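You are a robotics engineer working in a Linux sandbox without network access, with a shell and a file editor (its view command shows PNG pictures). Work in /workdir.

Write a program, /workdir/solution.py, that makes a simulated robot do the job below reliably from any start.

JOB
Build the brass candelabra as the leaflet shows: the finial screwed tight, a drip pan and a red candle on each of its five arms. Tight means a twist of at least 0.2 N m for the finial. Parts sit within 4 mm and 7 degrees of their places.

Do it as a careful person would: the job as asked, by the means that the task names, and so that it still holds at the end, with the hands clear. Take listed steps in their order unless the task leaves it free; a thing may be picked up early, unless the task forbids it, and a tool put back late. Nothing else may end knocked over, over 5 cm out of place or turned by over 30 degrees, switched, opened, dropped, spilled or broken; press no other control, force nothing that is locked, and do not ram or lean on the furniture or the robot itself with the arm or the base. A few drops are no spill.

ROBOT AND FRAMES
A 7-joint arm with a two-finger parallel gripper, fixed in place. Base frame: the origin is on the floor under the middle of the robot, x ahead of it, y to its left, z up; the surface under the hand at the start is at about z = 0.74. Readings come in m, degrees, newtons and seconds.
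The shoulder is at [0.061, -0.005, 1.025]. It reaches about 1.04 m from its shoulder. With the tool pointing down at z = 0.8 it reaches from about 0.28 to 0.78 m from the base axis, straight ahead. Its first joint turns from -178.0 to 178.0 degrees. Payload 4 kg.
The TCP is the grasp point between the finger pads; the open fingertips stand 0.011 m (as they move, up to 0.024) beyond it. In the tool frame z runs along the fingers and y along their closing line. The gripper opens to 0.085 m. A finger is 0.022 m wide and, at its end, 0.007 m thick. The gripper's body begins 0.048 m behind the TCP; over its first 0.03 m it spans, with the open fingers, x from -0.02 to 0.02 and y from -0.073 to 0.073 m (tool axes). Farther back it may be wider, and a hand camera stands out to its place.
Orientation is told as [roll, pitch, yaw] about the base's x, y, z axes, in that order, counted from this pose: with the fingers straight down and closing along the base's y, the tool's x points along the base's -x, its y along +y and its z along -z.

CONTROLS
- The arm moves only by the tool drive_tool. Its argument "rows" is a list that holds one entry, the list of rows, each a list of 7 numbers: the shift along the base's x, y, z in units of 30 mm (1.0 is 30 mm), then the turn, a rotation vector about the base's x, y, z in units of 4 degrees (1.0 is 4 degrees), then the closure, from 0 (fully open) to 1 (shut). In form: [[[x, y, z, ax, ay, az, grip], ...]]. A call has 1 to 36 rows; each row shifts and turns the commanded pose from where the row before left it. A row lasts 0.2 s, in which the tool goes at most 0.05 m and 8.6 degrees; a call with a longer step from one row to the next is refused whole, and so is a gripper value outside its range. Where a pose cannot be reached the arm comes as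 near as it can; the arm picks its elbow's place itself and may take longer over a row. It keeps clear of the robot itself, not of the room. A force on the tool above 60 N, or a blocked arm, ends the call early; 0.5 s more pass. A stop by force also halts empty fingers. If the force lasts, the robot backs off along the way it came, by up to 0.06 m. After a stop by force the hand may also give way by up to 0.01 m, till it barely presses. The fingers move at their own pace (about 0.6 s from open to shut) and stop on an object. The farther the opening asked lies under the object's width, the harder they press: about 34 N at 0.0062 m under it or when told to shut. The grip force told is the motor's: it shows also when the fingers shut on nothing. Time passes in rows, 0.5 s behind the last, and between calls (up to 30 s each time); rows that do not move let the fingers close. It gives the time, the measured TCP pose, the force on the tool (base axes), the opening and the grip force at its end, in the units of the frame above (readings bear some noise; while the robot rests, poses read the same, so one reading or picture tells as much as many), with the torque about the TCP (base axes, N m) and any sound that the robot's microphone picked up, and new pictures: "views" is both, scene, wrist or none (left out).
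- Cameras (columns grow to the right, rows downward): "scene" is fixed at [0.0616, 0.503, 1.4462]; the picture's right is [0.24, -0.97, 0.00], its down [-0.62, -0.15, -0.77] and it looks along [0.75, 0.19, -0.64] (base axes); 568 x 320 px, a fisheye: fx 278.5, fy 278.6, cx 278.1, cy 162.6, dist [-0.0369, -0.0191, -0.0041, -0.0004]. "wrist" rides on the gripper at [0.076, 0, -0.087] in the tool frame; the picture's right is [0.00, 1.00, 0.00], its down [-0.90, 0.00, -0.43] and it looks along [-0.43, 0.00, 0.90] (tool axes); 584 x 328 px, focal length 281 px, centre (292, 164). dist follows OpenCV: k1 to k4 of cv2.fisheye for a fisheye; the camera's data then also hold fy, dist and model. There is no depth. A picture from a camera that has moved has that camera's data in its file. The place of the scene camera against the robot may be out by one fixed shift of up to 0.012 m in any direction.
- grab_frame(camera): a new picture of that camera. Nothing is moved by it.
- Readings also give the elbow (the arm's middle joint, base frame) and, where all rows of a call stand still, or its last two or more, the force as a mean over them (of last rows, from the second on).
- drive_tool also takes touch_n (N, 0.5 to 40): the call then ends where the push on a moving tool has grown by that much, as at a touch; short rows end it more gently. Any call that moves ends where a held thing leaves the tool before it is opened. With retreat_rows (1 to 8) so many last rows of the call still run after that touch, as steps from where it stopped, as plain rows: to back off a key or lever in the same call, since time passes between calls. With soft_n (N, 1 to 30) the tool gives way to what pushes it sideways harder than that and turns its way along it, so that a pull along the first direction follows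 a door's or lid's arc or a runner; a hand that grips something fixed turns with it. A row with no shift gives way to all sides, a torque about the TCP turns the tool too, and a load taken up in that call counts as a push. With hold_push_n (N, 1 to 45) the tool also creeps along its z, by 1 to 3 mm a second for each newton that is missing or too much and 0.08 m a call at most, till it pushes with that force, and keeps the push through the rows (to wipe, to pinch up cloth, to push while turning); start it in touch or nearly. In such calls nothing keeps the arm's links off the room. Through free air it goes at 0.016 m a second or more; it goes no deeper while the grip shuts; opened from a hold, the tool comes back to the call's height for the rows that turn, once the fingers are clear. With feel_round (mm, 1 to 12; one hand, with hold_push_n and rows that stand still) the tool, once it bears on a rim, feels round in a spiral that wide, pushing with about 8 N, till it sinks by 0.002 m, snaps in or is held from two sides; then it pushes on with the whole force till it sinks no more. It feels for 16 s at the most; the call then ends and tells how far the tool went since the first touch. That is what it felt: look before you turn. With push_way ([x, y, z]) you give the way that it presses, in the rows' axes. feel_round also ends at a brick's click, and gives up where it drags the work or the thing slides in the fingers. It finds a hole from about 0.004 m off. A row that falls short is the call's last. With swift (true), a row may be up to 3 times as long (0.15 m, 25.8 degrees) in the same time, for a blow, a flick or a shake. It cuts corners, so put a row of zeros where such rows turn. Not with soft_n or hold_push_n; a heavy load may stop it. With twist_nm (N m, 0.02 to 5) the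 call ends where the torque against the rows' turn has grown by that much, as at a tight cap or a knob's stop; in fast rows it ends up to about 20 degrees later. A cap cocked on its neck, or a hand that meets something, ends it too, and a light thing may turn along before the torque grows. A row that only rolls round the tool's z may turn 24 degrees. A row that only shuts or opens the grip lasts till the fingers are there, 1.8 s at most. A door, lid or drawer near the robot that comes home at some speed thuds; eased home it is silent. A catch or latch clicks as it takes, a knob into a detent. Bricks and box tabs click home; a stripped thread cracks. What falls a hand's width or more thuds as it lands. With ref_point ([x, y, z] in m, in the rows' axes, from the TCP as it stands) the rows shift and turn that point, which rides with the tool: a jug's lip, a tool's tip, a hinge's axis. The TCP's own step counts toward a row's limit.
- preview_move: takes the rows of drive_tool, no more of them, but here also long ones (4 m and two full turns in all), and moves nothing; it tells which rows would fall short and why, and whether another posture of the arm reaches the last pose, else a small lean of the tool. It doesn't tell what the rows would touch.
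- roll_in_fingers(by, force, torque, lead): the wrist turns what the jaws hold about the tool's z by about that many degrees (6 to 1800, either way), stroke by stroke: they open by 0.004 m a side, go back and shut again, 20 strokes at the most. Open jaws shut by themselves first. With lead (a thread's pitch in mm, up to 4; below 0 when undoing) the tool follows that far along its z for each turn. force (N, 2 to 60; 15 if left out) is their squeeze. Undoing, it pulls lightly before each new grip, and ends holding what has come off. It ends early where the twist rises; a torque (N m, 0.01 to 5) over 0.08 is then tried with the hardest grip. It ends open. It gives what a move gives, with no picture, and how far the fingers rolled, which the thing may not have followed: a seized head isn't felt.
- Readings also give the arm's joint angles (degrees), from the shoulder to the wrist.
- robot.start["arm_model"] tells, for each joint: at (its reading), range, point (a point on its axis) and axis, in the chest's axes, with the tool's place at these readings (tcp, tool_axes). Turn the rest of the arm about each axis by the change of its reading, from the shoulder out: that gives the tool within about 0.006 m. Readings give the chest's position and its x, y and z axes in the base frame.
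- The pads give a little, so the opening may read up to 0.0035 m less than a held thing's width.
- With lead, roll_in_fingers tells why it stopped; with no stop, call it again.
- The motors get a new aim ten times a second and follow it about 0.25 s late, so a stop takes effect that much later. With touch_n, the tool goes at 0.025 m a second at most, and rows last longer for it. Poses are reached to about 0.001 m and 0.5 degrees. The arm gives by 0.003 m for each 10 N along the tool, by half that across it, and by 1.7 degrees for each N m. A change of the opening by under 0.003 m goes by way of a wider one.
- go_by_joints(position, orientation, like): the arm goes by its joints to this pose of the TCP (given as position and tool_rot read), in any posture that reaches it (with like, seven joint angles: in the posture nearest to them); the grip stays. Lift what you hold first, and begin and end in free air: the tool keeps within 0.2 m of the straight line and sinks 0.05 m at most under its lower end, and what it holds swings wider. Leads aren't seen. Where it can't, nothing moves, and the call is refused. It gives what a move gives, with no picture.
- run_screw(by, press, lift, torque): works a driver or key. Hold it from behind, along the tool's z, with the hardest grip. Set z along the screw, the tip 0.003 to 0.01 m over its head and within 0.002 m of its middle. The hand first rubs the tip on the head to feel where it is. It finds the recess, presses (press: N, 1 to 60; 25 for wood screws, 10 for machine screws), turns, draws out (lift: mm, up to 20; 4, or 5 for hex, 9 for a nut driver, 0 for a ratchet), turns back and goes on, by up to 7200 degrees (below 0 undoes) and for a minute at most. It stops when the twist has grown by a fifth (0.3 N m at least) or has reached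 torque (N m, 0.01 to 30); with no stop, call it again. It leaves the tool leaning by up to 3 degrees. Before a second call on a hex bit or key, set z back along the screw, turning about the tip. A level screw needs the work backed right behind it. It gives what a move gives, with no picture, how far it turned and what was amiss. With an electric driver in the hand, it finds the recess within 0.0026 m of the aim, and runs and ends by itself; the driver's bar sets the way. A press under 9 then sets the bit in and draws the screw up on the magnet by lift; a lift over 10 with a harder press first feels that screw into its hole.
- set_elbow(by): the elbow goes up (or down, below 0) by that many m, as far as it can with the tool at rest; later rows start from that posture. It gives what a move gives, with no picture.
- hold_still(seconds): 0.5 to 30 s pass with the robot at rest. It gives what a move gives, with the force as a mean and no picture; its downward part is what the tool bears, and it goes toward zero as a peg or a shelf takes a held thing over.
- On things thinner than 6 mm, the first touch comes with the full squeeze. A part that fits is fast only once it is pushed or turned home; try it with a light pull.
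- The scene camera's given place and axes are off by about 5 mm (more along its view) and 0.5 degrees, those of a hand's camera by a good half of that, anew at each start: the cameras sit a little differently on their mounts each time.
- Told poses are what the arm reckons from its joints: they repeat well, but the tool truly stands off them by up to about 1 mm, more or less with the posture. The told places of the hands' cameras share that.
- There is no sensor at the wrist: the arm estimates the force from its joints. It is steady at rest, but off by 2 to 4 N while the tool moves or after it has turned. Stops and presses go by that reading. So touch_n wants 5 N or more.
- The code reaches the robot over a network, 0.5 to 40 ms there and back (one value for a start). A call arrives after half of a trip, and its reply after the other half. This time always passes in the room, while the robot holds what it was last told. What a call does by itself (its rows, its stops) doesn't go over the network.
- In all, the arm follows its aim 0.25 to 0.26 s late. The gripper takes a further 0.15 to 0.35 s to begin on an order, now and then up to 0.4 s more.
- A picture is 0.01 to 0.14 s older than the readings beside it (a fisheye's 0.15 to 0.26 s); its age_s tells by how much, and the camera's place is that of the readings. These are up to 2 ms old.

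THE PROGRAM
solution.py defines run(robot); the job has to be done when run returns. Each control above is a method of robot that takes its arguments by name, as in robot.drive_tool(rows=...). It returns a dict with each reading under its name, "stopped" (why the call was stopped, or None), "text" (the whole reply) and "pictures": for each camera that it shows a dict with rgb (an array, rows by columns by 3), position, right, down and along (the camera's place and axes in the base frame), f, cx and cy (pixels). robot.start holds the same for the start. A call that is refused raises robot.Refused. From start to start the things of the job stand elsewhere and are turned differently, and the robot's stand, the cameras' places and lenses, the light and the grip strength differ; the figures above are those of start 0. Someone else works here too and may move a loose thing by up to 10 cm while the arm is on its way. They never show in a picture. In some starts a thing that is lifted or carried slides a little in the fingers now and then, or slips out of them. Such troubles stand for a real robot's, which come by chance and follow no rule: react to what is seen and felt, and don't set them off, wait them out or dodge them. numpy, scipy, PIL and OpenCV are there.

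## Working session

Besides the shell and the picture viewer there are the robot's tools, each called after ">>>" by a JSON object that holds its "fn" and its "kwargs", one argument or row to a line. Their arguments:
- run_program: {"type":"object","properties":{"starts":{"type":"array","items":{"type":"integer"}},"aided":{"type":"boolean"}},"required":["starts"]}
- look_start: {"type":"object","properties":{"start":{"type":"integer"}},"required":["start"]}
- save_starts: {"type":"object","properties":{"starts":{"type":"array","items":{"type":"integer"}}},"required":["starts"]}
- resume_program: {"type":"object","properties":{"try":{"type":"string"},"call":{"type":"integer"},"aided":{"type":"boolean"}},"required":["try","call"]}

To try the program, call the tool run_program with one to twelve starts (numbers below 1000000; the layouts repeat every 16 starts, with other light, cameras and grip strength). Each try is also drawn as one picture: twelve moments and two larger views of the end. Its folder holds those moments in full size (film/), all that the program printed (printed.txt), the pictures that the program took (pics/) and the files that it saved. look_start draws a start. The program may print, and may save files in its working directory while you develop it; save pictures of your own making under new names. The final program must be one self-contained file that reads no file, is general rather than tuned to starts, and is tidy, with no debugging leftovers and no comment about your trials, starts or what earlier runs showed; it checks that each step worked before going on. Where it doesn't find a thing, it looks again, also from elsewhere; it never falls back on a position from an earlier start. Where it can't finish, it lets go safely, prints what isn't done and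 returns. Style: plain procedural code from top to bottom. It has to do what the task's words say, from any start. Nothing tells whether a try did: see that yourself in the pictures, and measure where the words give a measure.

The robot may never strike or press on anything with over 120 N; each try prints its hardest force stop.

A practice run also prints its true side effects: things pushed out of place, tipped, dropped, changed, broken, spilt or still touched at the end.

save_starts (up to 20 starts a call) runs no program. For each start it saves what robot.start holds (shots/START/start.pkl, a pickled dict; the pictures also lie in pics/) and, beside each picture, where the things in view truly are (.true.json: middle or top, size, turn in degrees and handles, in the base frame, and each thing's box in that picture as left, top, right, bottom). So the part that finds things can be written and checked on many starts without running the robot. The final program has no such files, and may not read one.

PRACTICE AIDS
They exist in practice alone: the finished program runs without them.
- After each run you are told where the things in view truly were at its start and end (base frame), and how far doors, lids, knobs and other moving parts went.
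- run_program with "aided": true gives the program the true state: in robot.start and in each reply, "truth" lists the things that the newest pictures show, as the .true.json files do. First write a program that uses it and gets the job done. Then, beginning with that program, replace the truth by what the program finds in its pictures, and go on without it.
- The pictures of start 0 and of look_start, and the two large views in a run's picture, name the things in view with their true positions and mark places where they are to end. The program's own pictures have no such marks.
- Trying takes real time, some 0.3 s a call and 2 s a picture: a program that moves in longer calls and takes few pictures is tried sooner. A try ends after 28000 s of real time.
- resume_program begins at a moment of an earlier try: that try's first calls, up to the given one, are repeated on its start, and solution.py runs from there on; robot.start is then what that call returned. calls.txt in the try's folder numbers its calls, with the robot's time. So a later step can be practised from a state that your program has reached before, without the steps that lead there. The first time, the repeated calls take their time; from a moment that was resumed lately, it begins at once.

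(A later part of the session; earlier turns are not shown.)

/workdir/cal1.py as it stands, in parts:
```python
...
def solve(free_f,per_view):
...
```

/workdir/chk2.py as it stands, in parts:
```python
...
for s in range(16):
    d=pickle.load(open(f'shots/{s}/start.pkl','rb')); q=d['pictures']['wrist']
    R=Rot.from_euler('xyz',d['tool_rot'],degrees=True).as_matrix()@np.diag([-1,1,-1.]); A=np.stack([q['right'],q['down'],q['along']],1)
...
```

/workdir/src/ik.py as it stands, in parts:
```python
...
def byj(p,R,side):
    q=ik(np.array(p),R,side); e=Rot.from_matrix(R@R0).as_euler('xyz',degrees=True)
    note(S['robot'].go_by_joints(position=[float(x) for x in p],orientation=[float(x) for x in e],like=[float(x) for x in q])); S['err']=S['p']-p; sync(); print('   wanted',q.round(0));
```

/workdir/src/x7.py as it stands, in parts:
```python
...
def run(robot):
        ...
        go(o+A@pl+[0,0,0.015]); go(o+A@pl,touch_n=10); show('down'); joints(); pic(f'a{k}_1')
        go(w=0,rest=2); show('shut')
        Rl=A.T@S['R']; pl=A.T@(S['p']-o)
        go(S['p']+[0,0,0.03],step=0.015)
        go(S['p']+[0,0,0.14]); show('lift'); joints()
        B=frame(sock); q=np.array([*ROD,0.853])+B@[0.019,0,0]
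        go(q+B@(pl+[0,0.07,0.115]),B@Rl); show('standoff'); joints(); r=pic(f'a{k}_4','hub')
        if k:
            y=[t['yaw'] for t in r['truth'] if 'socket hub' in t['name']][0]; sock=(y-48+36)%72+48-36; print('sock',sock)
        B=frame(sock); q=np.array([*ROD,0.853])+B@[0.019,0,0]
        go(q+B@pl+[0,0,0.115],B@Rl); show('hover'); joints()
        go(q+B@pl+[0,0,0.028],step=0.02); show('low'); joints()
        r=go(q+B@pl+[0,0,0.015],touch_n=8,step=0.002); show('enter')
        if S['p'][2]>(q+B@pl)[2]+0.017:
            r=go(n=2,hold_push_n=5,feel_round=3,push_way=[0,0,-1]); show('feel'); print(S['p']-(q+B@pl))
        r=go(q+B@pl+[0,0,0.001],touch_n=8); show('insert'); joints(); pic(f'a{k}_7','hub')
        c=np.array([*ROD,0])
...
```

View /workdir/v/t.png

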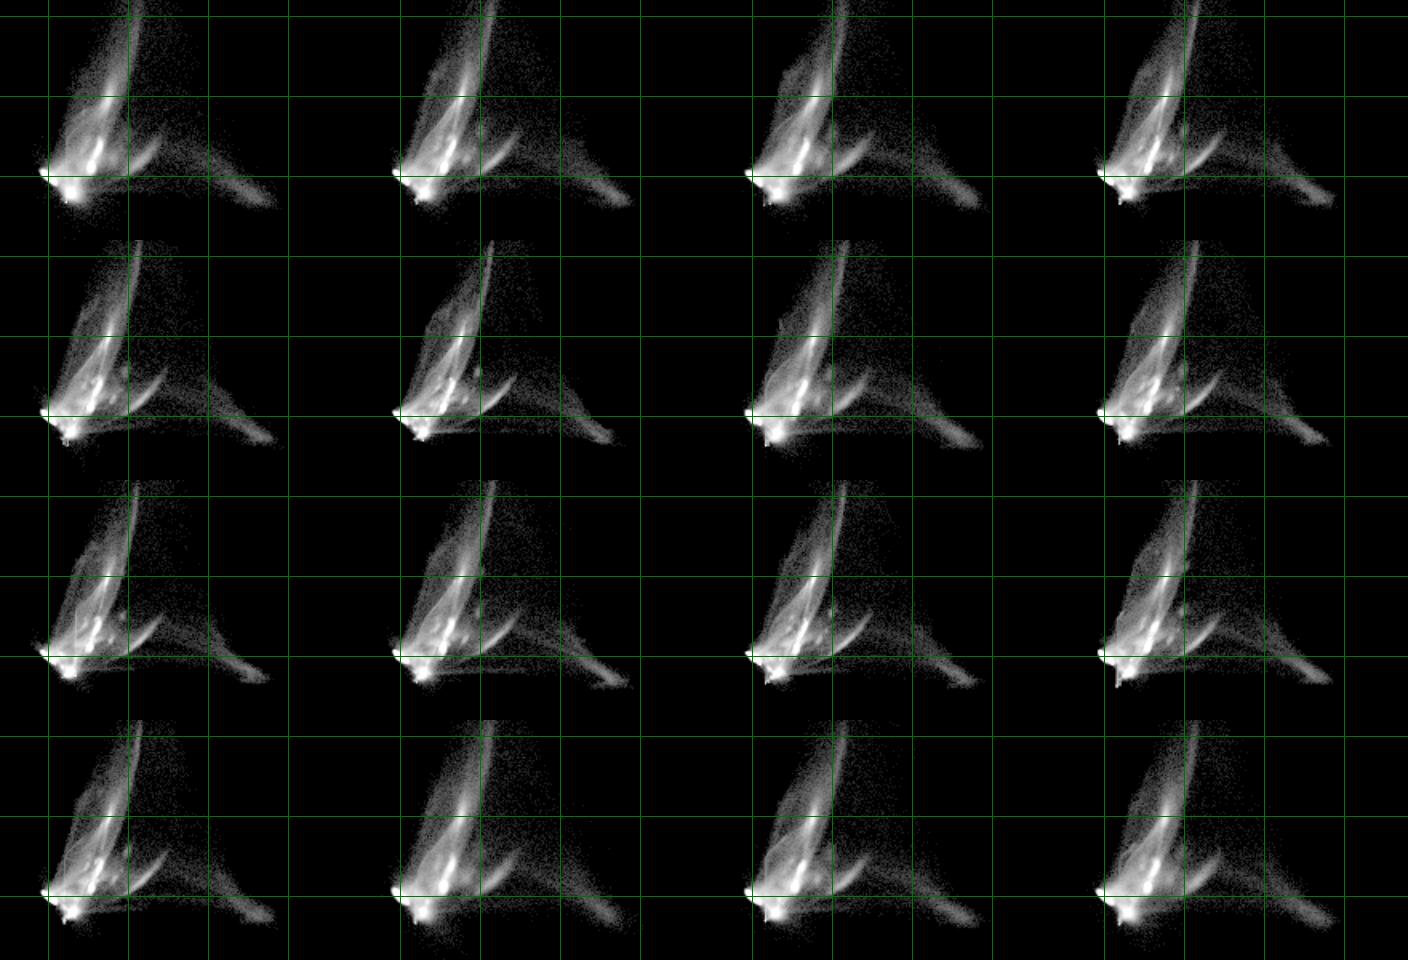

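```bash
cd /workdir && cat > src/p1_shapes.py <<'EOF'
"""Builds the five-arm brass candelabra, guided by the wrist camera.

Lengths are in metres and angles in degrees; the shapes of the parts are written in millimetres.
A part is a dict with its kind, its pose (R, t) in the base frame and its state: loose, held or mounted.
"""
import math

import cv2
import numpy as np
from scipy.spatial.transform import Rotation

W = {}  # all that is known of the robot and the room
UP = np.array([0.0, 0.0, 1.0])
TOOL_DOWN = np.diag([-1.0, 1.0, -1.0])


# ---------------------------------------------------------------- small geometry

def unit(v):
    return v / (np.linalg.norm(v, axis=-1, keepdims=True) + 1e-12)


def spin(heading, droop=0.0):
    """Axes turned to a heading, with their x dipped by droop."""
    return Rotation.from_euler("yz", [droop, heading], degrees=True).as_matrix()


def turned(vector):
    return Rotation.from_rotvec(vector).as_matrix()


def heading_of(v):
    return math.degrees(math.atan2(v[1], v[0]))


def wrapped(angle, period=360.0):
    return (angle + period / 2) % period - period / 2


def angle_between(a, b):
    return math.degrees(math.acos(np.clip(unit(a) @ unit(b), -1, 1)))


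def gap(a, b):
    """Distance in plan."""
    return np.linalg.norm((np.asarray(a)[..., :2] - np.asarray(b)[..., :2]), axis=-1)


def corners(low, high):
    return np.array(np.meshgrid(*zip(low, high))).reshape(3, -1).T


def ramp(x, low, high):
    return np.clip((x - low) / (high - low), 0, 1)


# ---------------------------------------------------------------- the parts

def lathe(profile, creases=(), x=0.0):
    """A turned body from its (radius, height) outline; creases are corners that show as lines."""
    p = np.array(profile, float) / 1000
    grid = np.zeros((int(p[:, 1].max() * 4000) + 3, int(p[:, 0].max() * 4000) + 3), np.uint8)
    cv2.fillPoly(grid, [np.round(p * 4000 * 16).astype(np.int32)], 1, shift=4)
    grid = cv2.erode(grid, np.ones((3, 3), np.uint8))
    return dict(profile=p, grid=grid, creases=creases, centre=np.array([x / 1000, 0, 0]))


def socket_lines():
    lines = []
    for k in range(5):
        ring = np.array([(14, -4.1, 22), (24, -4.1, 22), (24, 4.1, 22), (14, 4.1, 22)]) @ spin(72 * k).T / 1000
        lines += [(ring[i - 1], ring[i]) for i in range(4)]
    return np.array(lines)


ARM_TUBE = np.array([(10.1, 0, 5.8), (19.2, 0, 6.9), (26, 0, 6.2), (33.9, 0, -2.2), (39.6, 0, -10.9),
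                     (46.1, 0, -25.1), (55.3, 0, -33.9), (65.9, 0, -38.8), (76.2, 0, -38.9), (87.6, 0, -33.7),
                     (97.1, 0, -26.3), (102.9, 0, -14.4), (103.7, 0, -2)]) / 1000
CUP = [(0, 2.8), (17.8, 2.8), (17.8, 6.1), (13.3, 6.1), (13.3, 31.2), (10.4, 31.2), (10.4, 9), (0, 9)]
SHAPES = {
    "foot": lathe([(0, 0), (67.9, 0), (67.9, 5.1), (57.4, 12.5), (21.7, 23.4), (15, 30), (15, 36), (4, 36),
                   (4, 191), (3, 194), (0, 194)]),
    "thick": lathe([(4.2, 0), (14.9, 0), (18.5, 3.4), (19.9, 10.7), (20.8, 18), (19.7, 23.2), (16.2, 30.4),
                    (12.7, 37.1), (11.1, 41.7), (11.1, 46.7), (12.9, 51.8), (17, 54.9), (4.2, 54.9)], [12]),
    "hub": dict(lathe([(4.2, 0), (28.8, 0), (30.8, 2), (30.8, 19.8), (28.8, 22), (4.2, 22)], [5]),
                lines=socket_lines()),
    "cover": lathe([(4.2, 0), (25.8, 0), (25.8, 7.9), (25.4, 8.8), (17, 10.2), (8, 11), (4.2, 11)], [6]),
    "slim": lathe([(4.2, 0), (13.9, 0), (10.9, 3.7), (8.8, 8.9), (9.1, 15), (10.8, 20.9), (12.5, 24.6),
                   (12.8, 32.4), (11.9, 39), (10, 44.8), (4.2, 45)], [9, 10]),
    "finial": lathe([(0, 0), (13, 0), (13.2, 15.7), (7, 22), (9.5, 28.7), (0, 42)]),
    "pan": lathe([(14, 0), (22, 0), (26.3, 2), (26.3, 11), (24.8, 11), (24.8, 4), (21, 1.5), (14, 1.5)]),
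    "candle": lathe([(0, 0), (9.4, 0), (9.4, 98), (1, 110), (0, 110)]),
    "arm": dict(lathe(CUP, [5], 103.7), tube=ARM_TUBE, box=np.array([(-5, -5.6, 0), (10.3, 5.6, 11.2)]) / 1000),
    "cup": lathe(CUP, [5]),
}
TUBE_RADIUS = 0.00395


def new_part(kind, t, R=np.eye(3)):
    return dict(kind=kind, t=np.array(t, float), R=R, state="loose", views=[])


def parts(kind=None, state=None):
    return [p for p in W["parts"] if kind in (None, p["kind"]) and state in (None, p["state"])]


def solid(shape, points):
    """Which points lie in the shape's body."""
    q = points - shape["centre"]
    grid = shape["grid"]
    i = np.round(q[..., 2] * 4000).astype(int)
    j = np.round(np.hypot(q[..., 0], q[..., 1]) * 4000).astype(int)
    inside = (i > 0) & (grid[np.clip(i, 0, grid.shape[0] - 1), np.minimum(j, grid.shape[1] - 1)] > 0)
    if "box" in shape:
        inside |= ((points > shape["box"][0] + 3e-4) & (points < shape["box"][1] - 3e-4)).all(-1)
    return inside


def along_line(a, b, step):
    count = max(1, round(np.linalg.norm(b - a) / step))
    return a + (b - a) * ((np.arange(count) + 0.5) / count)[:, None]


def lathe_edges(shape, eye, step):
    """Contours of a turned body: a list of (points, tangent, outward)."""
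    p, eye, found = shape["profile"], eye - shape["centre"], []
    side = np.roll(p, -1, 0) - p
    normal = unit(np.stack([side[:, 1], -side[:, 0]], 1))
    away, facing = max(math.hypot(eye[0], eye[1]), 1e-6), math.atan2(eye[1], eye[0])
    for i, (r, z) in enumerate(p):
        if r > 0 and side[i - 1, 0] * side[i, 1] > side[i - 1, 1] * side[i, 0]:
            a = np.linspace(-math.pi, math.pi, max(14, int(2 * math.pi * r / step)), endpoint=False)
            before, after = [n[0] * (away * np.cos(a) - r) + n[1] * (eye[2] - z) > 0 for n in normal[[i - 1, i]]]
            a = facing + a[(before != after) | (before & after & (i in shape["creases"]))]
            out = np.stack([np.cos(a), np.sin(a), 0 * a], 1)
            n = normal[i - 1] + normal[i]
            found.append((out * r + UP * z, np.cross(UP, out), out * n[0] + UP * n[1]))
        cosine = (r - normal[i, 1] * (eye[2] - z) / normal[i, 0]) / away if normal[i, 0] > 0.05 else 2
        if abs(cosine) < 1:
            for a in (facing + math.acos(cosine), facing - math.acos(cosine)):
                plane = np.array([[math.cos(a), math.sin(a), 0], UP])
                found.append((along_line(p[i], p[i] + side[i], step) @ plane, side[i] @ plane, normal[i] @ plane))
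    return [(points + shape["centre"], tangent, outward) for points, tangent, outward in found]


def box_edges(box, eye, step):
    found = []
    for axis in range(3):
        i, j = (axis + 1) % 3, (axis + 2) % 3
        for a, b in ((0, 0), (0, 1), (1, 0), (1, 1)):
            ends, outward = box.copy(), np.zeros(3)
            ends[:, i], ends[:, j] = box[a, i], box[b, j]
            outward[[i, j]] = 2 * a - 1, 2 * b - 1
            front = (eye - ends[0]) * outward > 0
            if front[i] != front[j]:
                found.append((along_line(*ends, step / 2)[1:-1], ends[1] - ends[0], outward))
    return found


def outline(shape, eye, step):
    """The edges that show from eye (shape's axes): points, tangents, outward directions, and which bound it."""
    found = lathe_edges(shape, eye, step)
    if "box" in shape:
        found += box_edges(shape["box"], eye, step)
        for a, b in zip(shape["tube"], shape["tube"][1:]):
            for outward in unit(np.cross(b - a, eye - a)) * np.array([[1], [-1]]):
                found.append((along_line(a, b, step) + outward * TUBE_RADIUS, b - a, outward))
    for a, b in shape.get("lines", ()):
        found.append((along_line(0.85 * a + 0.15 * b, 0.15 * a + 0.85 * b, step / 2), b - a, np.cross(b - a, UP)))
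    points, tangent, outward = [np.vstack([np.broadcast_to(f[k], f[0].shape) for f in found]) for k in range(3)]
    tangent, outward, ray = unit(tangent), unit(outward), unit(eye - points)
    depth = np.arange(0.0008, min(0.11, 2.2 * shape["profile"].max()), 0.001)[None, :, None]
    keep = ~solid(shape, points[:, None] + ray[:, None] * depth).any(1)
    points, tangent, outward, ray = points[keep], tangent[keep], outward[keep], ray[keep]
    across = unit(np.cross(tangent, ray))
    across *= np.sign((across * outward).sum(1, keepdims=True))
    bounds = ~solid(shape, (points + across * step / 2)[:, None] - ray[:, None] * depth).any(1)
    return points, tangent, outward, bounds


def skin(kind):
    """Points all over a part, in its own axes."""
    if kind not in W["skins"]:
        shape, found = SHAPES[kind], []
        p = shape["profile"]
        for r, z in np.vstack([p] + [along_line(a, b, 0.008) for a, b in zip(p, p[1:]) if gap(a, b) > 0.01]):
            a = np.linspace(0, 2 * math.pi, max(4, int(r * 900)), endpoint=False)
            found.append(np.stack([r * np.cos(a), r * np.sin(a), z + 0 * a], 1) + shape["centre"])
        if "box" in shape:
            found += [corners(*shape["box"]), corners((-0.006, -0.004, -0.02), (0.003, 0.004, 0))]
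            found += [shape["tube"] + TUBE_RADIUS * d for d in np.vstack([np.eye(3), -np.eye(3)])]
        W["skins"][kind] = np.vstack(found)
    return W["skins"][kind]


def body(part):
    return skin(part["kind"]) @ part["R"].T + part["t"]

EOF
cat > src/p2_vision.py <<'EOF'

# ---------------------------------------------------------------- pictures

def fingertip(opening):
    """How far the fingertips stand beyond the TCP."""
    return math.sqrt(0.05715 ** 2 - (opening / 2 - 0.00543) ** 2) - 0.0325


def aim_camera(view):
    """Places the view's camera by the TCP and the calibrated mount."""
    view["A"] = view["told"] @ turned(W["fix"][3:])
    view["c"] = view["tcp"] + view["told"] @ (W["mount"] + W["fix"][:3])


def camera_axes(picture):
    u, _, vt = np.linalg.svd(np.stack([picture["right"], picture["down"], picture["along"]], 1))
    return u @ vt


def project(view, points):
    q = (points - view["c"]) @ view["A"]
    return q[..., :2] / np.maximum(q[..., 2:], 1e-3) * view["f"] + view["middle"]


def sample(image, pixels, how=cv2.INTER_LINEAR):
    flat = pixels.reshape(-1, 2).astype(np.float32)
    padded = np.zeros((len(flat) // 1000 + 1, 1000, 2), np.float32)
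    padded.reshape(-1, 2)[:len(flat)] = flat
    values = cv2.remap(image, padded, None, how, borderMode=cv2.BORDER_CONSTANT)
    return values.reshape(-1, *image.shape[2:])[:len(flat)].reshape(pixels.shape[:-1] + image.shape[2:])


def paint_hull(mask, view, points, value):
    pixels = np.clip(project(view, points), -3000, 3000)
    cv2.fillConvexPoly(mask, cv2.convexHull(np.round(pixels).astype(np.int32)), value)


def make_view(picture, tcp, R, opening):
    """A wrist picture with its camera, maps of what each pixel is made of, and what the fingers leave clear."""
    rgb = picture["rgb"].astype(np.float32)
    view = dict(rgb=rgb, told=camera_axes(picture), tcp=tcp, f=picture["f"],
                middle=np.array([picture["cx"], picture["cy"]]) - 0.5)
    aim_camera(view)
    logs = np.log(cv2.GaussianBlur(rgb, (0, 0), 0.7) + 6)
    tone = np.dstack([logs[..., 0] - logs[..., 1], logs[..., 1] - logs[..., 2], logs[..., 1]])
    if W["tone"] is None:
        green = (tone[..., 0] < -0.03) & (tone[..., 1] > 0.05) & (tone[..., 2] > 3.9)
        W["tone"] = np.median(tone[green], 0) if green.mean() > 0.05 else None
    red, yellow, light = (tone - (np.float32([-0.11, 0.17, 5.0]) if W["tone"] is None else W["tone"])).transpose(2, 0, 1)
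    golden = ramp(yellow, 0.2, 0.4) * ramp(red, 0.8, 0.65)
    view["brass"] = np.maximum(golden, ramp(light, 0.33, 0.47))
    view["wax"] = ramp(red - yellow, 0.5, 0.85)
    view["table"] = np.float32((red < 0.075) & (abs(yellow) < 0.13) & (light > -1.0) & (light < 0.35))
    view["paper"] = np.float32((abs(red - 0.14) < 0.06) & (abs(yellow + 0.09) < 0.08) & (light > -0.3))
    clear = np.zeros(rgb.shape[:2], np.float32)
    clear[3:-3, 3:-3] = 1
    y, z = opening / 2, fingertip(opening)
    for side in (1, -1):
        pad = corners((-0.012, y - 0.0005, z - 0.04), (0.012, y + 0.009, z + 0.001))
        link = corners((-0.015, y + 0.004, z - 0.04), (0.015, y + 0.018, z - 0.021))
        knuckle = corners((-0.021, y + 0.004, z - 0.075), (0.021, y + 0.032, z - 0.045))
        for points in (pad, np.vstack([link, knuckle])):
            paint_hull(clear, view, points * [1, side, 1] @ R.T + tcp, 0)
    view["clear"] = clear
    return view


def sketch(kind, R, t, view):
    """Where a part's edges fall in a view: points in the part's axes, pixels, outward normals, which bound it."""
    shape = SHAPES[kind]
    eye = (view["c"] - t) @ R
    step = max(0.0012, 2 * np.linalg.norm(eye - shape["centre"]) / view["f"])
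    points, tangent, outward, bounds = outline(shape, eye, step)
    pixels, ahead, out = [project(view, (points + 1e-4 * d) @ R.T + t) for d in (0, tangent, outward)]
    normal = unit((ahead - pixels)[:, ::-1] * [1, -1])
    normal *= np.where(((out - pixels) * normal).sum(1, keepdims=True) < 0, -1, 1)
    return points, pixels, normal, bounds


def contrast(kind, view, pixels, normal):
    """Sums along outlines: how much more of the part's stuff lies inside than outside, and the points in sight."""
    stuff = view["wax" if kind == "candle" else "brass"]
    clear = sample(view["clear"], pixels, cv2.INTER_NEAREST)
    step = sample(stuff, pixels - 2 * normal) - sample(stuff, pixels + 2 * normal)
    return (step * clear).sum(-1), clear.sum(-1)


def nearest_edges(view, pixels, normal, reach):
    """Offsets along the normals to the colour edges next to these pixels, and which of them are real."""
    s = np.arange(-reach - 1, reach + 1.01, 0.25)
    line = pixels[:, None] + normal[:, None] * s[None, :, None]
    beside = (normal[:, ::-1] * [1, -1])[:, None]
    colour = sum(sample(view["rgb"], line + k * beside, cv2.INTER_CUBIC) for k in (-1, 0, 1)) / 3
    change, s = colour[:, 6:] - colour[:, :-6], s[3:-3]
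    grey = change.mean(2, keepdims=True)
    strength = np.sqrt(grey[..., 0] ** 2 + 3 * ((change - grey) ** 2).sum(2))
    rows = np.arange(len(pixels))
    j = np.clip((strength * np.exp(-0.5 * (s / reach) ** 2)).argmax(1), 1, len(s) - 2)
    for _ in range(4):
        j = np.clip(j - 1 + strength[rows[:, None], j[:, None] + [-1, 0, 1]].argmax(1), 1, len(s) - 2)
    a, b, c = [strength[rows, j + k] for k in (-1, 0, 1)]
    offset = s[j] + 0.25 * np.clip(0.5 * (a - c) / np.minimum(a - 2 * b + c, -1e-6), -1, 1)
    return offset, (b > 10) & (b >= a) & (b >= c)


def match(part, view, reach, slide=0):
    """Pairs the part's outline with edges in the view, first sliding it by up to slide pixels to its best place."""
    points, pixels, normal, bounds = sketch(part["kind"], part["R"], part["t"], view)
    if slide:
        shifts = np.mgrid[-slide:slide + 1, -slide:slide + 1].reshape(2, -1).T
        score, _ = contrast(part["kind"], view, pixels[bounds] + shifts[:, None], normal[bounds])
        pixels = pixels + shifts[np.argmax(score - 0.002 * bounds.sum() * np.linalg.norm(shifts, axis=1))]
    clear = sample(view["clear"], pixels, cv2.INTER_NEAREST) > 0
    points, pixels, normal = points[clear], pixels[clear], normal[clear]
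    offset, real = nearest_edges(view, pixels, normal, reach)
    share = (real & (abs(offset) < 0.9)).sum() / max(clear.sum(), 0.4 * len(clear), 1)
    return dict(points=points[real], edge=(pixels + normal * offset[:, None])[real], normal=normal[real],
                share=share, sight=clear.mean())


def agreement(part, view):
    """The share of the part's outline that lies on edges of the view."""
    return match(part, view, 1.5)["share"]


def fit(group, give, reaches=(3, 2, 1.5, 1.5), slide=0, axes=np.eye(3), pivot=None, calibrate=False):
    """Moves each part of the group until its outline lies on the edges of its views.

    give is how readily it moves: mm along and degrees about axes. With calibrate the camera's mount and the
    table's height are fitted too.
    """
    spread = np.tile(np.r_[np.array(give[:3]) / 1000, np.radians(give[3:])], len(group))
    spread = np.r_[spread, np.array([0.01] * 3 + [0.015] * 3 + [0.005]) * calibrate] + 1e-7
    x = np.zeros(len(spread))
    first = [(p["R"], p["t"], p["t"] if pivot is None else pivot) for p in group]
    fix, table = W["fix"], W["table"]
    for reach in reaches:
        pairs = [(k, v, match(p, v, reach, slide)) for k, p in enumerate(group) for v in p["views"]]
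        for scale in (max(slide, reach) / 2, max(slide / 4, reach / 3), reach / 3):
            H, b = np.diag(spread ** -2.0), -x / spread ** 2
            for k, view, m in pairs:
                X = m["points"] @ group[k]["R"].T + group[k]["t"]
                q = (X - view["c"]) @ view["A"]
                miss = ((project(view, X) - m["edge"]) * m["normal"]).sum(1)
                seen = view["f"] / q[:, 2:] * np.c_[m["normal"], -(m["normal"] * q[:, :2] / q[:, 2:]).sum(1)]
                g = seen @ view["A"].T
                J = np.c_[g @ axes, np.cross(X - first[k][2], g) @ axes, -seen, -np.cross(q, seen), g[:, 2]]
                weighted = J.T / (1 + (miss / scale) ** 2)
                index = np.r_[6 * k:6 * k + 6, -7:0]
                H[np.ix_(index, index)] += weighted @ J
                b[index] -= weighted @ miss
            x += spread * np.linalg.solve(H * np.outer(spread, spread), b * spread)
            for k, (R, t, centre) in enumerate(first):
                turn = turned(axes @ x[6 * k + 3:6 * k + 6])
                group[k]["R"] = turn @ R
                group[k]["t"] = centre + turn @ (t - centre) + axes @ x[6 * k:6 * k + 3] + UP * x[-1]
            if calibrate:
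                W["fix"], W["table"] = fix + x[-7:-1], table + x[-1]
                for _, view, _ in pairs:
                    aim_camera(view)
        slide = 0


def scan(kind, R, spots, views):
    """How well the part, turned by R, stands out in the views at each of these spots."""
    total, sight, size = np.zeros((3, len(spots)))
    cells = np.unique(np.floor(spots[:, :2] / 0.06), axis=0, return_inverse=True)[1].ravel()
    for view in views:
        for cell in np.unique(cells):
            chosen = cells == cell
            points, _, normal, bounds = sketch(kind, R, spots[chosen].mean(0), view)
            if kind == "foot":
                bounds &= points[:, 2] < 0.03
            elif kind == "candle" and R[2, 2] > 0.9:
                bounds &= points[:, 2] > 0.032
            keep = np.flatnonzero(bounds)[::max(1, bounds.sum() // 50)]
            score, count = contrast(kind, view, project(view, spots[chosen, None] + points[keep] @ R.T), normal[keep])
            total[chosen] += score / max(len(keep), 1)
            sight[chosen] += count / max(len(keep), 1)
    return total / np.maximum(sight, min(0.7 * len(views), 1.5))


def likely_spots(kind, R, height, centre, radius, views):
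    """Places round centre at which the views show the part's stuff where its body would be."""
    grid = np.mgrid[-radius:radius:0.003, -radius:radius:0.003].reshape(2, -1).T
    spots = np.c_[grid[gap(grid, (0, 0)) < radius] + centre[:2], np.full((gap(grid, (0, 0)) < radius).sum(), height)]
    shape = SHAPES[kind]
    r, z = (0.04, 0.015) if kind == "foot" else (0.02, 0.002) if kind == "pan" else \
        (0.4 * shape["profile"][:, 0].max(), 0.55 * shape["profile"][:, 1].max())
    probes = (np.array([(r, 0, z), (-r, 0, z), (0, r, z), (0, -r, z)]) + shape["centre"]) @ R.T
    hits, count = np.zeros((2, len(spots)))
    for view in views:
        pixels = project(view, spots[:, None] + probes)
        clear = sample(view["clear"], pixels, cv2.INTER_NEAREST)
        hits += (sample(view["wax" if kind == "candle" else "brass"], pixels) * clear).sum(1)
        count += clear.sum(1)
    return spots[hits > 0.6 * np.maximum(count, 3)]


def candidates(kind, R, height, centre, radius, views, most):
    """The best places for a part so turned, as new parts with their score."""
    spots = likely_spots(kind, R, height, centre, radius, views)
    score, found = scan(kind, R, spots, views) if len(spots) else np.zeros(0), []
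    while len(found) < most and len(score) and score.max() > 0.25:
        best = score.argmax()
        found.append(dict(new_part(kind, spots[best], R), score=score[best], views=list(views)))
        score[gap(spots, spots[best]) < 0.015] = 0
    return found

EOF
cat > dev.py <<'EOF'
import pickle,glob,time,sys,os
_src=''.join(open(f).read() for f in sorted(glob.glob('/workdir/src/p[0-9]*.py')))
exec(compile(_src,'prog','exec'))
np.set_printoptions(precision=2,suppress=True,linewidth=200)
def reset(start=None):
    W.clear(); W.update(parts=[],skins={},fix=np.zeros(6),table=0.74,tone=None,mount=None)
    q=start['pictures']['wrist']; W['mount']=(np.array(q['position'])-start['position'])@camera_axes(q)
def load(f):
    d=pickle.load(open(f,'rb')); v=make_view(d['pic'],d['p'],d['R'],d['w']); v['d']=d; v['name']=f.split('/')[-1][:-4]; return v
def start_of(s): return pickle.load(open(f'/workdir/shots/{s}/start.pkl','rb'))
def draw(v,ps,sc=2,box=None,mask=True,key='rgb'):
    im=v['rgb'][:,:,::-1]*1.2 if key=='rgb' else np.dstack([v[key]*255]*3)
    if mask: im=im+(1-v['clear'][...,None])*[50,0,0]
    im=np.clip(im,0,255).astype(np.uint8); x0,y0,x1,y1=box or (0,0,584,328)
    M=np.array([[sc,0,-x0*sc+(sc-1)/2],[0,sc,-y0*sc+(sc-1)/2]],np.float32); im=cv2.warpAffine(im,M,(int((x1-x0)*sc),int((y1-y0)*sc)),flags=cv2.INTER_CUBIC)
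    for p in ps:
        _,px,n,b=sketch(p['kind'],p['R'],p['t'],v)
        for q,bb in zip(px,b):
            q=M@np.r_[q,1]
            if abs(q).max()<5000: cv2.circle(im,(int(round(q[0]*8)),int(round(q[1]*8))),7,(255,0,255) if bb else (255,255,0),-1,cv2.LINE_AA,3)
    cv2.putText(im,v.get('name',''),(3,14),0,0.5,(0,255,255),1); return im
def zoom(v,p,size=400,extra=(),pad=6):
    px=project(v,body(p)); c=(px.min(0)+px.max(0))/2; h=np.ptp(px,axis=0).max()/2+pad
    return cv2.resize(draw(v,[p,*extra],size/2/h,(c[0]-h,c[1]-h,c[0]+h,c[1]+h)),(size,size))
def tile(ims,cols,out='/workdir/v/t.png'):
    h=max(i.shape[0] for i in ims); w=max(i.shape[1] for i in ims)
    ims=[cv2.copyMakeBorder(i,0,h-i.shape[0],0,w-i.shape[1],0) for i in ims]
    while len(ims)%cols: ims.append(np.zeros((h,w,3),np.uint8))
    cv2.imwrite(out,np.vstack([np.hstack(ims[i:i+cols]) for i in range(0,len(ims),cols)]))
NAMES=dict(foot='foot',thick='thick',hub='socket hub',cover='cover',slim='slim',finial='finial',pan='pan',candle='dinner candle',arm='candelabra arm')
def truths(views,kind):
    out=[]
    for v in views:
        for t in v['d']['truth'] or []:
            if NAMES[kind] in t['name'] and not any(np.linalg.norm(np.array(t['centre'])-o['centre'])<0.003 for o in out): out.append(t)
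    return out
EOF
cat > t1.py <<'EOF'
from dev import *
for s in range(16):
    reset(start_of(s)); V=[load(f'ds/{s}/s{i}.pkl') for i in range(9)]; t0=time.time(); out=''
    for kind,n in (('foot',2),('pan',7),('hub',2),('cover',3)):
        C=candidates(kind,np.eye(3),0.74,np.array([0.35,0.4]),0.4,V[:1],n); T=truths(V,kind)
        out+=f' {kind}:'+' '.join(f"{c['score']:.2f}{'*' if min(gap(c['t'],t['centre']) for t in T)<0.012 else ''}" for c in C)
    print(s,out,round(time.time()-t0,1))
reset(start_of(5)); V=[load(f'ds/5/s{i}.pkl') for i in range(9)]
reset(start_of(0)); U=[load(f'runs/009_start0/{n}.pkl') for n in ('a1_4','finial2','cover2')]
tile([draw(V[8],[],1,key=k,mask=False) for k in ('rgb','brass','wax','table','paper')]+[draw(V[7],[],1,key='brass')]+[draw(u,[],1) for u in U],3)
EOF
python t1.py
```

```text
0  foot:0.66* pan:0.87* 0.85* 0.80* 0.79* 0.62 0.41 0.36 hub:0.58* 0.35 cover:0.84* 0.52 0.36 0.5
1  foot:0.82* pan:0.89* 0.85* 0.82* 0.80* 0.75 0.39 0.37 hub:0.38 0.38 cover:0.43* 0.35 0.32 0.6
2  foot:0.70* pan:0.89* 0.87* 0.85* 0.54* 0.52 0.43 0.35 hub:0.36 0.35 cover:0.55* 0.47 0.37 0.4
3  foot:0.86* pan:0.89* 0.89* 0.83* 0.75* 0.67 0.35 0.30 hub:0.33 0.33 cover:0.41 0.40* 0.31 0.3
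4  foot:0.77* pan:0.95* 0.89* 0.76* 0.76 0.70* 0.36 0.35 hub:0.67* 0.38 cover:0.66* 0.49 0.38 0.3
5  foot:0.62* pan:0.89* 0.81* 0.81 0.76* 0.71* 0.37 hub:0.35 0.35 cover:0.36 0.30 0.27 0.3
6  foot:0.82* pan:0.93* 0.92* 0.89* 0.87 0.86* 0.47 0.40 hub:0.76* 0.34 cover:0.85* 0.63 0.45 0.3
7  foot:0.73* pan:0.92* 0.91* 0.84* 0.79* 0.77 0.38 0.36 hub:0.47 0.42* cover:0.53 0.40 0.34 0.3
8  foot:0.76* pan:0.88* 0.86* 0.84* 0.44 0.41* 0.40 0.39 hub:0.77* 0.32 cover:0.45 0.43 0.43 0.3
9  foot:0.92* 0.27 pan:0.93* 0.92* 0.91* 0.85* 0.83 0.37 0.31 hub:0.44 0.33 cover:0.56 0.46 0.41 0.3
10  foot:0.76* pan:0.86* 0.85* 0.82* 0.81* 0.67 0.40 0.36 hub:0.43 0.38 cover:0.70* 0.35 0.30 0.3
11  foot:0.60* pan:0.93* 0.92* 0.81* 0.66 0.58* 0.41 0.35 hub:0.74* 0.36 cover:0.69* 0.53 0.40 0.4
12  foot:0.63* pan:0.89* 0.88* 0.85* 0.83* 0.78 0.42 0.39 hub:0.31 0.30 cover:0.87* 0.42 0.30 0.2
13  foot:0.90* pan:0.89 0.89* 0.88* 0.88* 0.86* 0.47 0.35 hub:0.46 0.39 cover:0.79* 0.55 0.37 0.3
14  foot:0.87* pan:0.90 0.88* 0.78* 0.73* 0.71* 0.35 0.30 hub:0.33 0.31 cover:0.41 0.32 0.29 0.3
15  foot:0.65* pan:0.89 0.86* 0.82* 0.70* 0.60* 0.39 0.33 hub:0.67* 0.38 cover:0.75* 0.48 0.45 0.3
```

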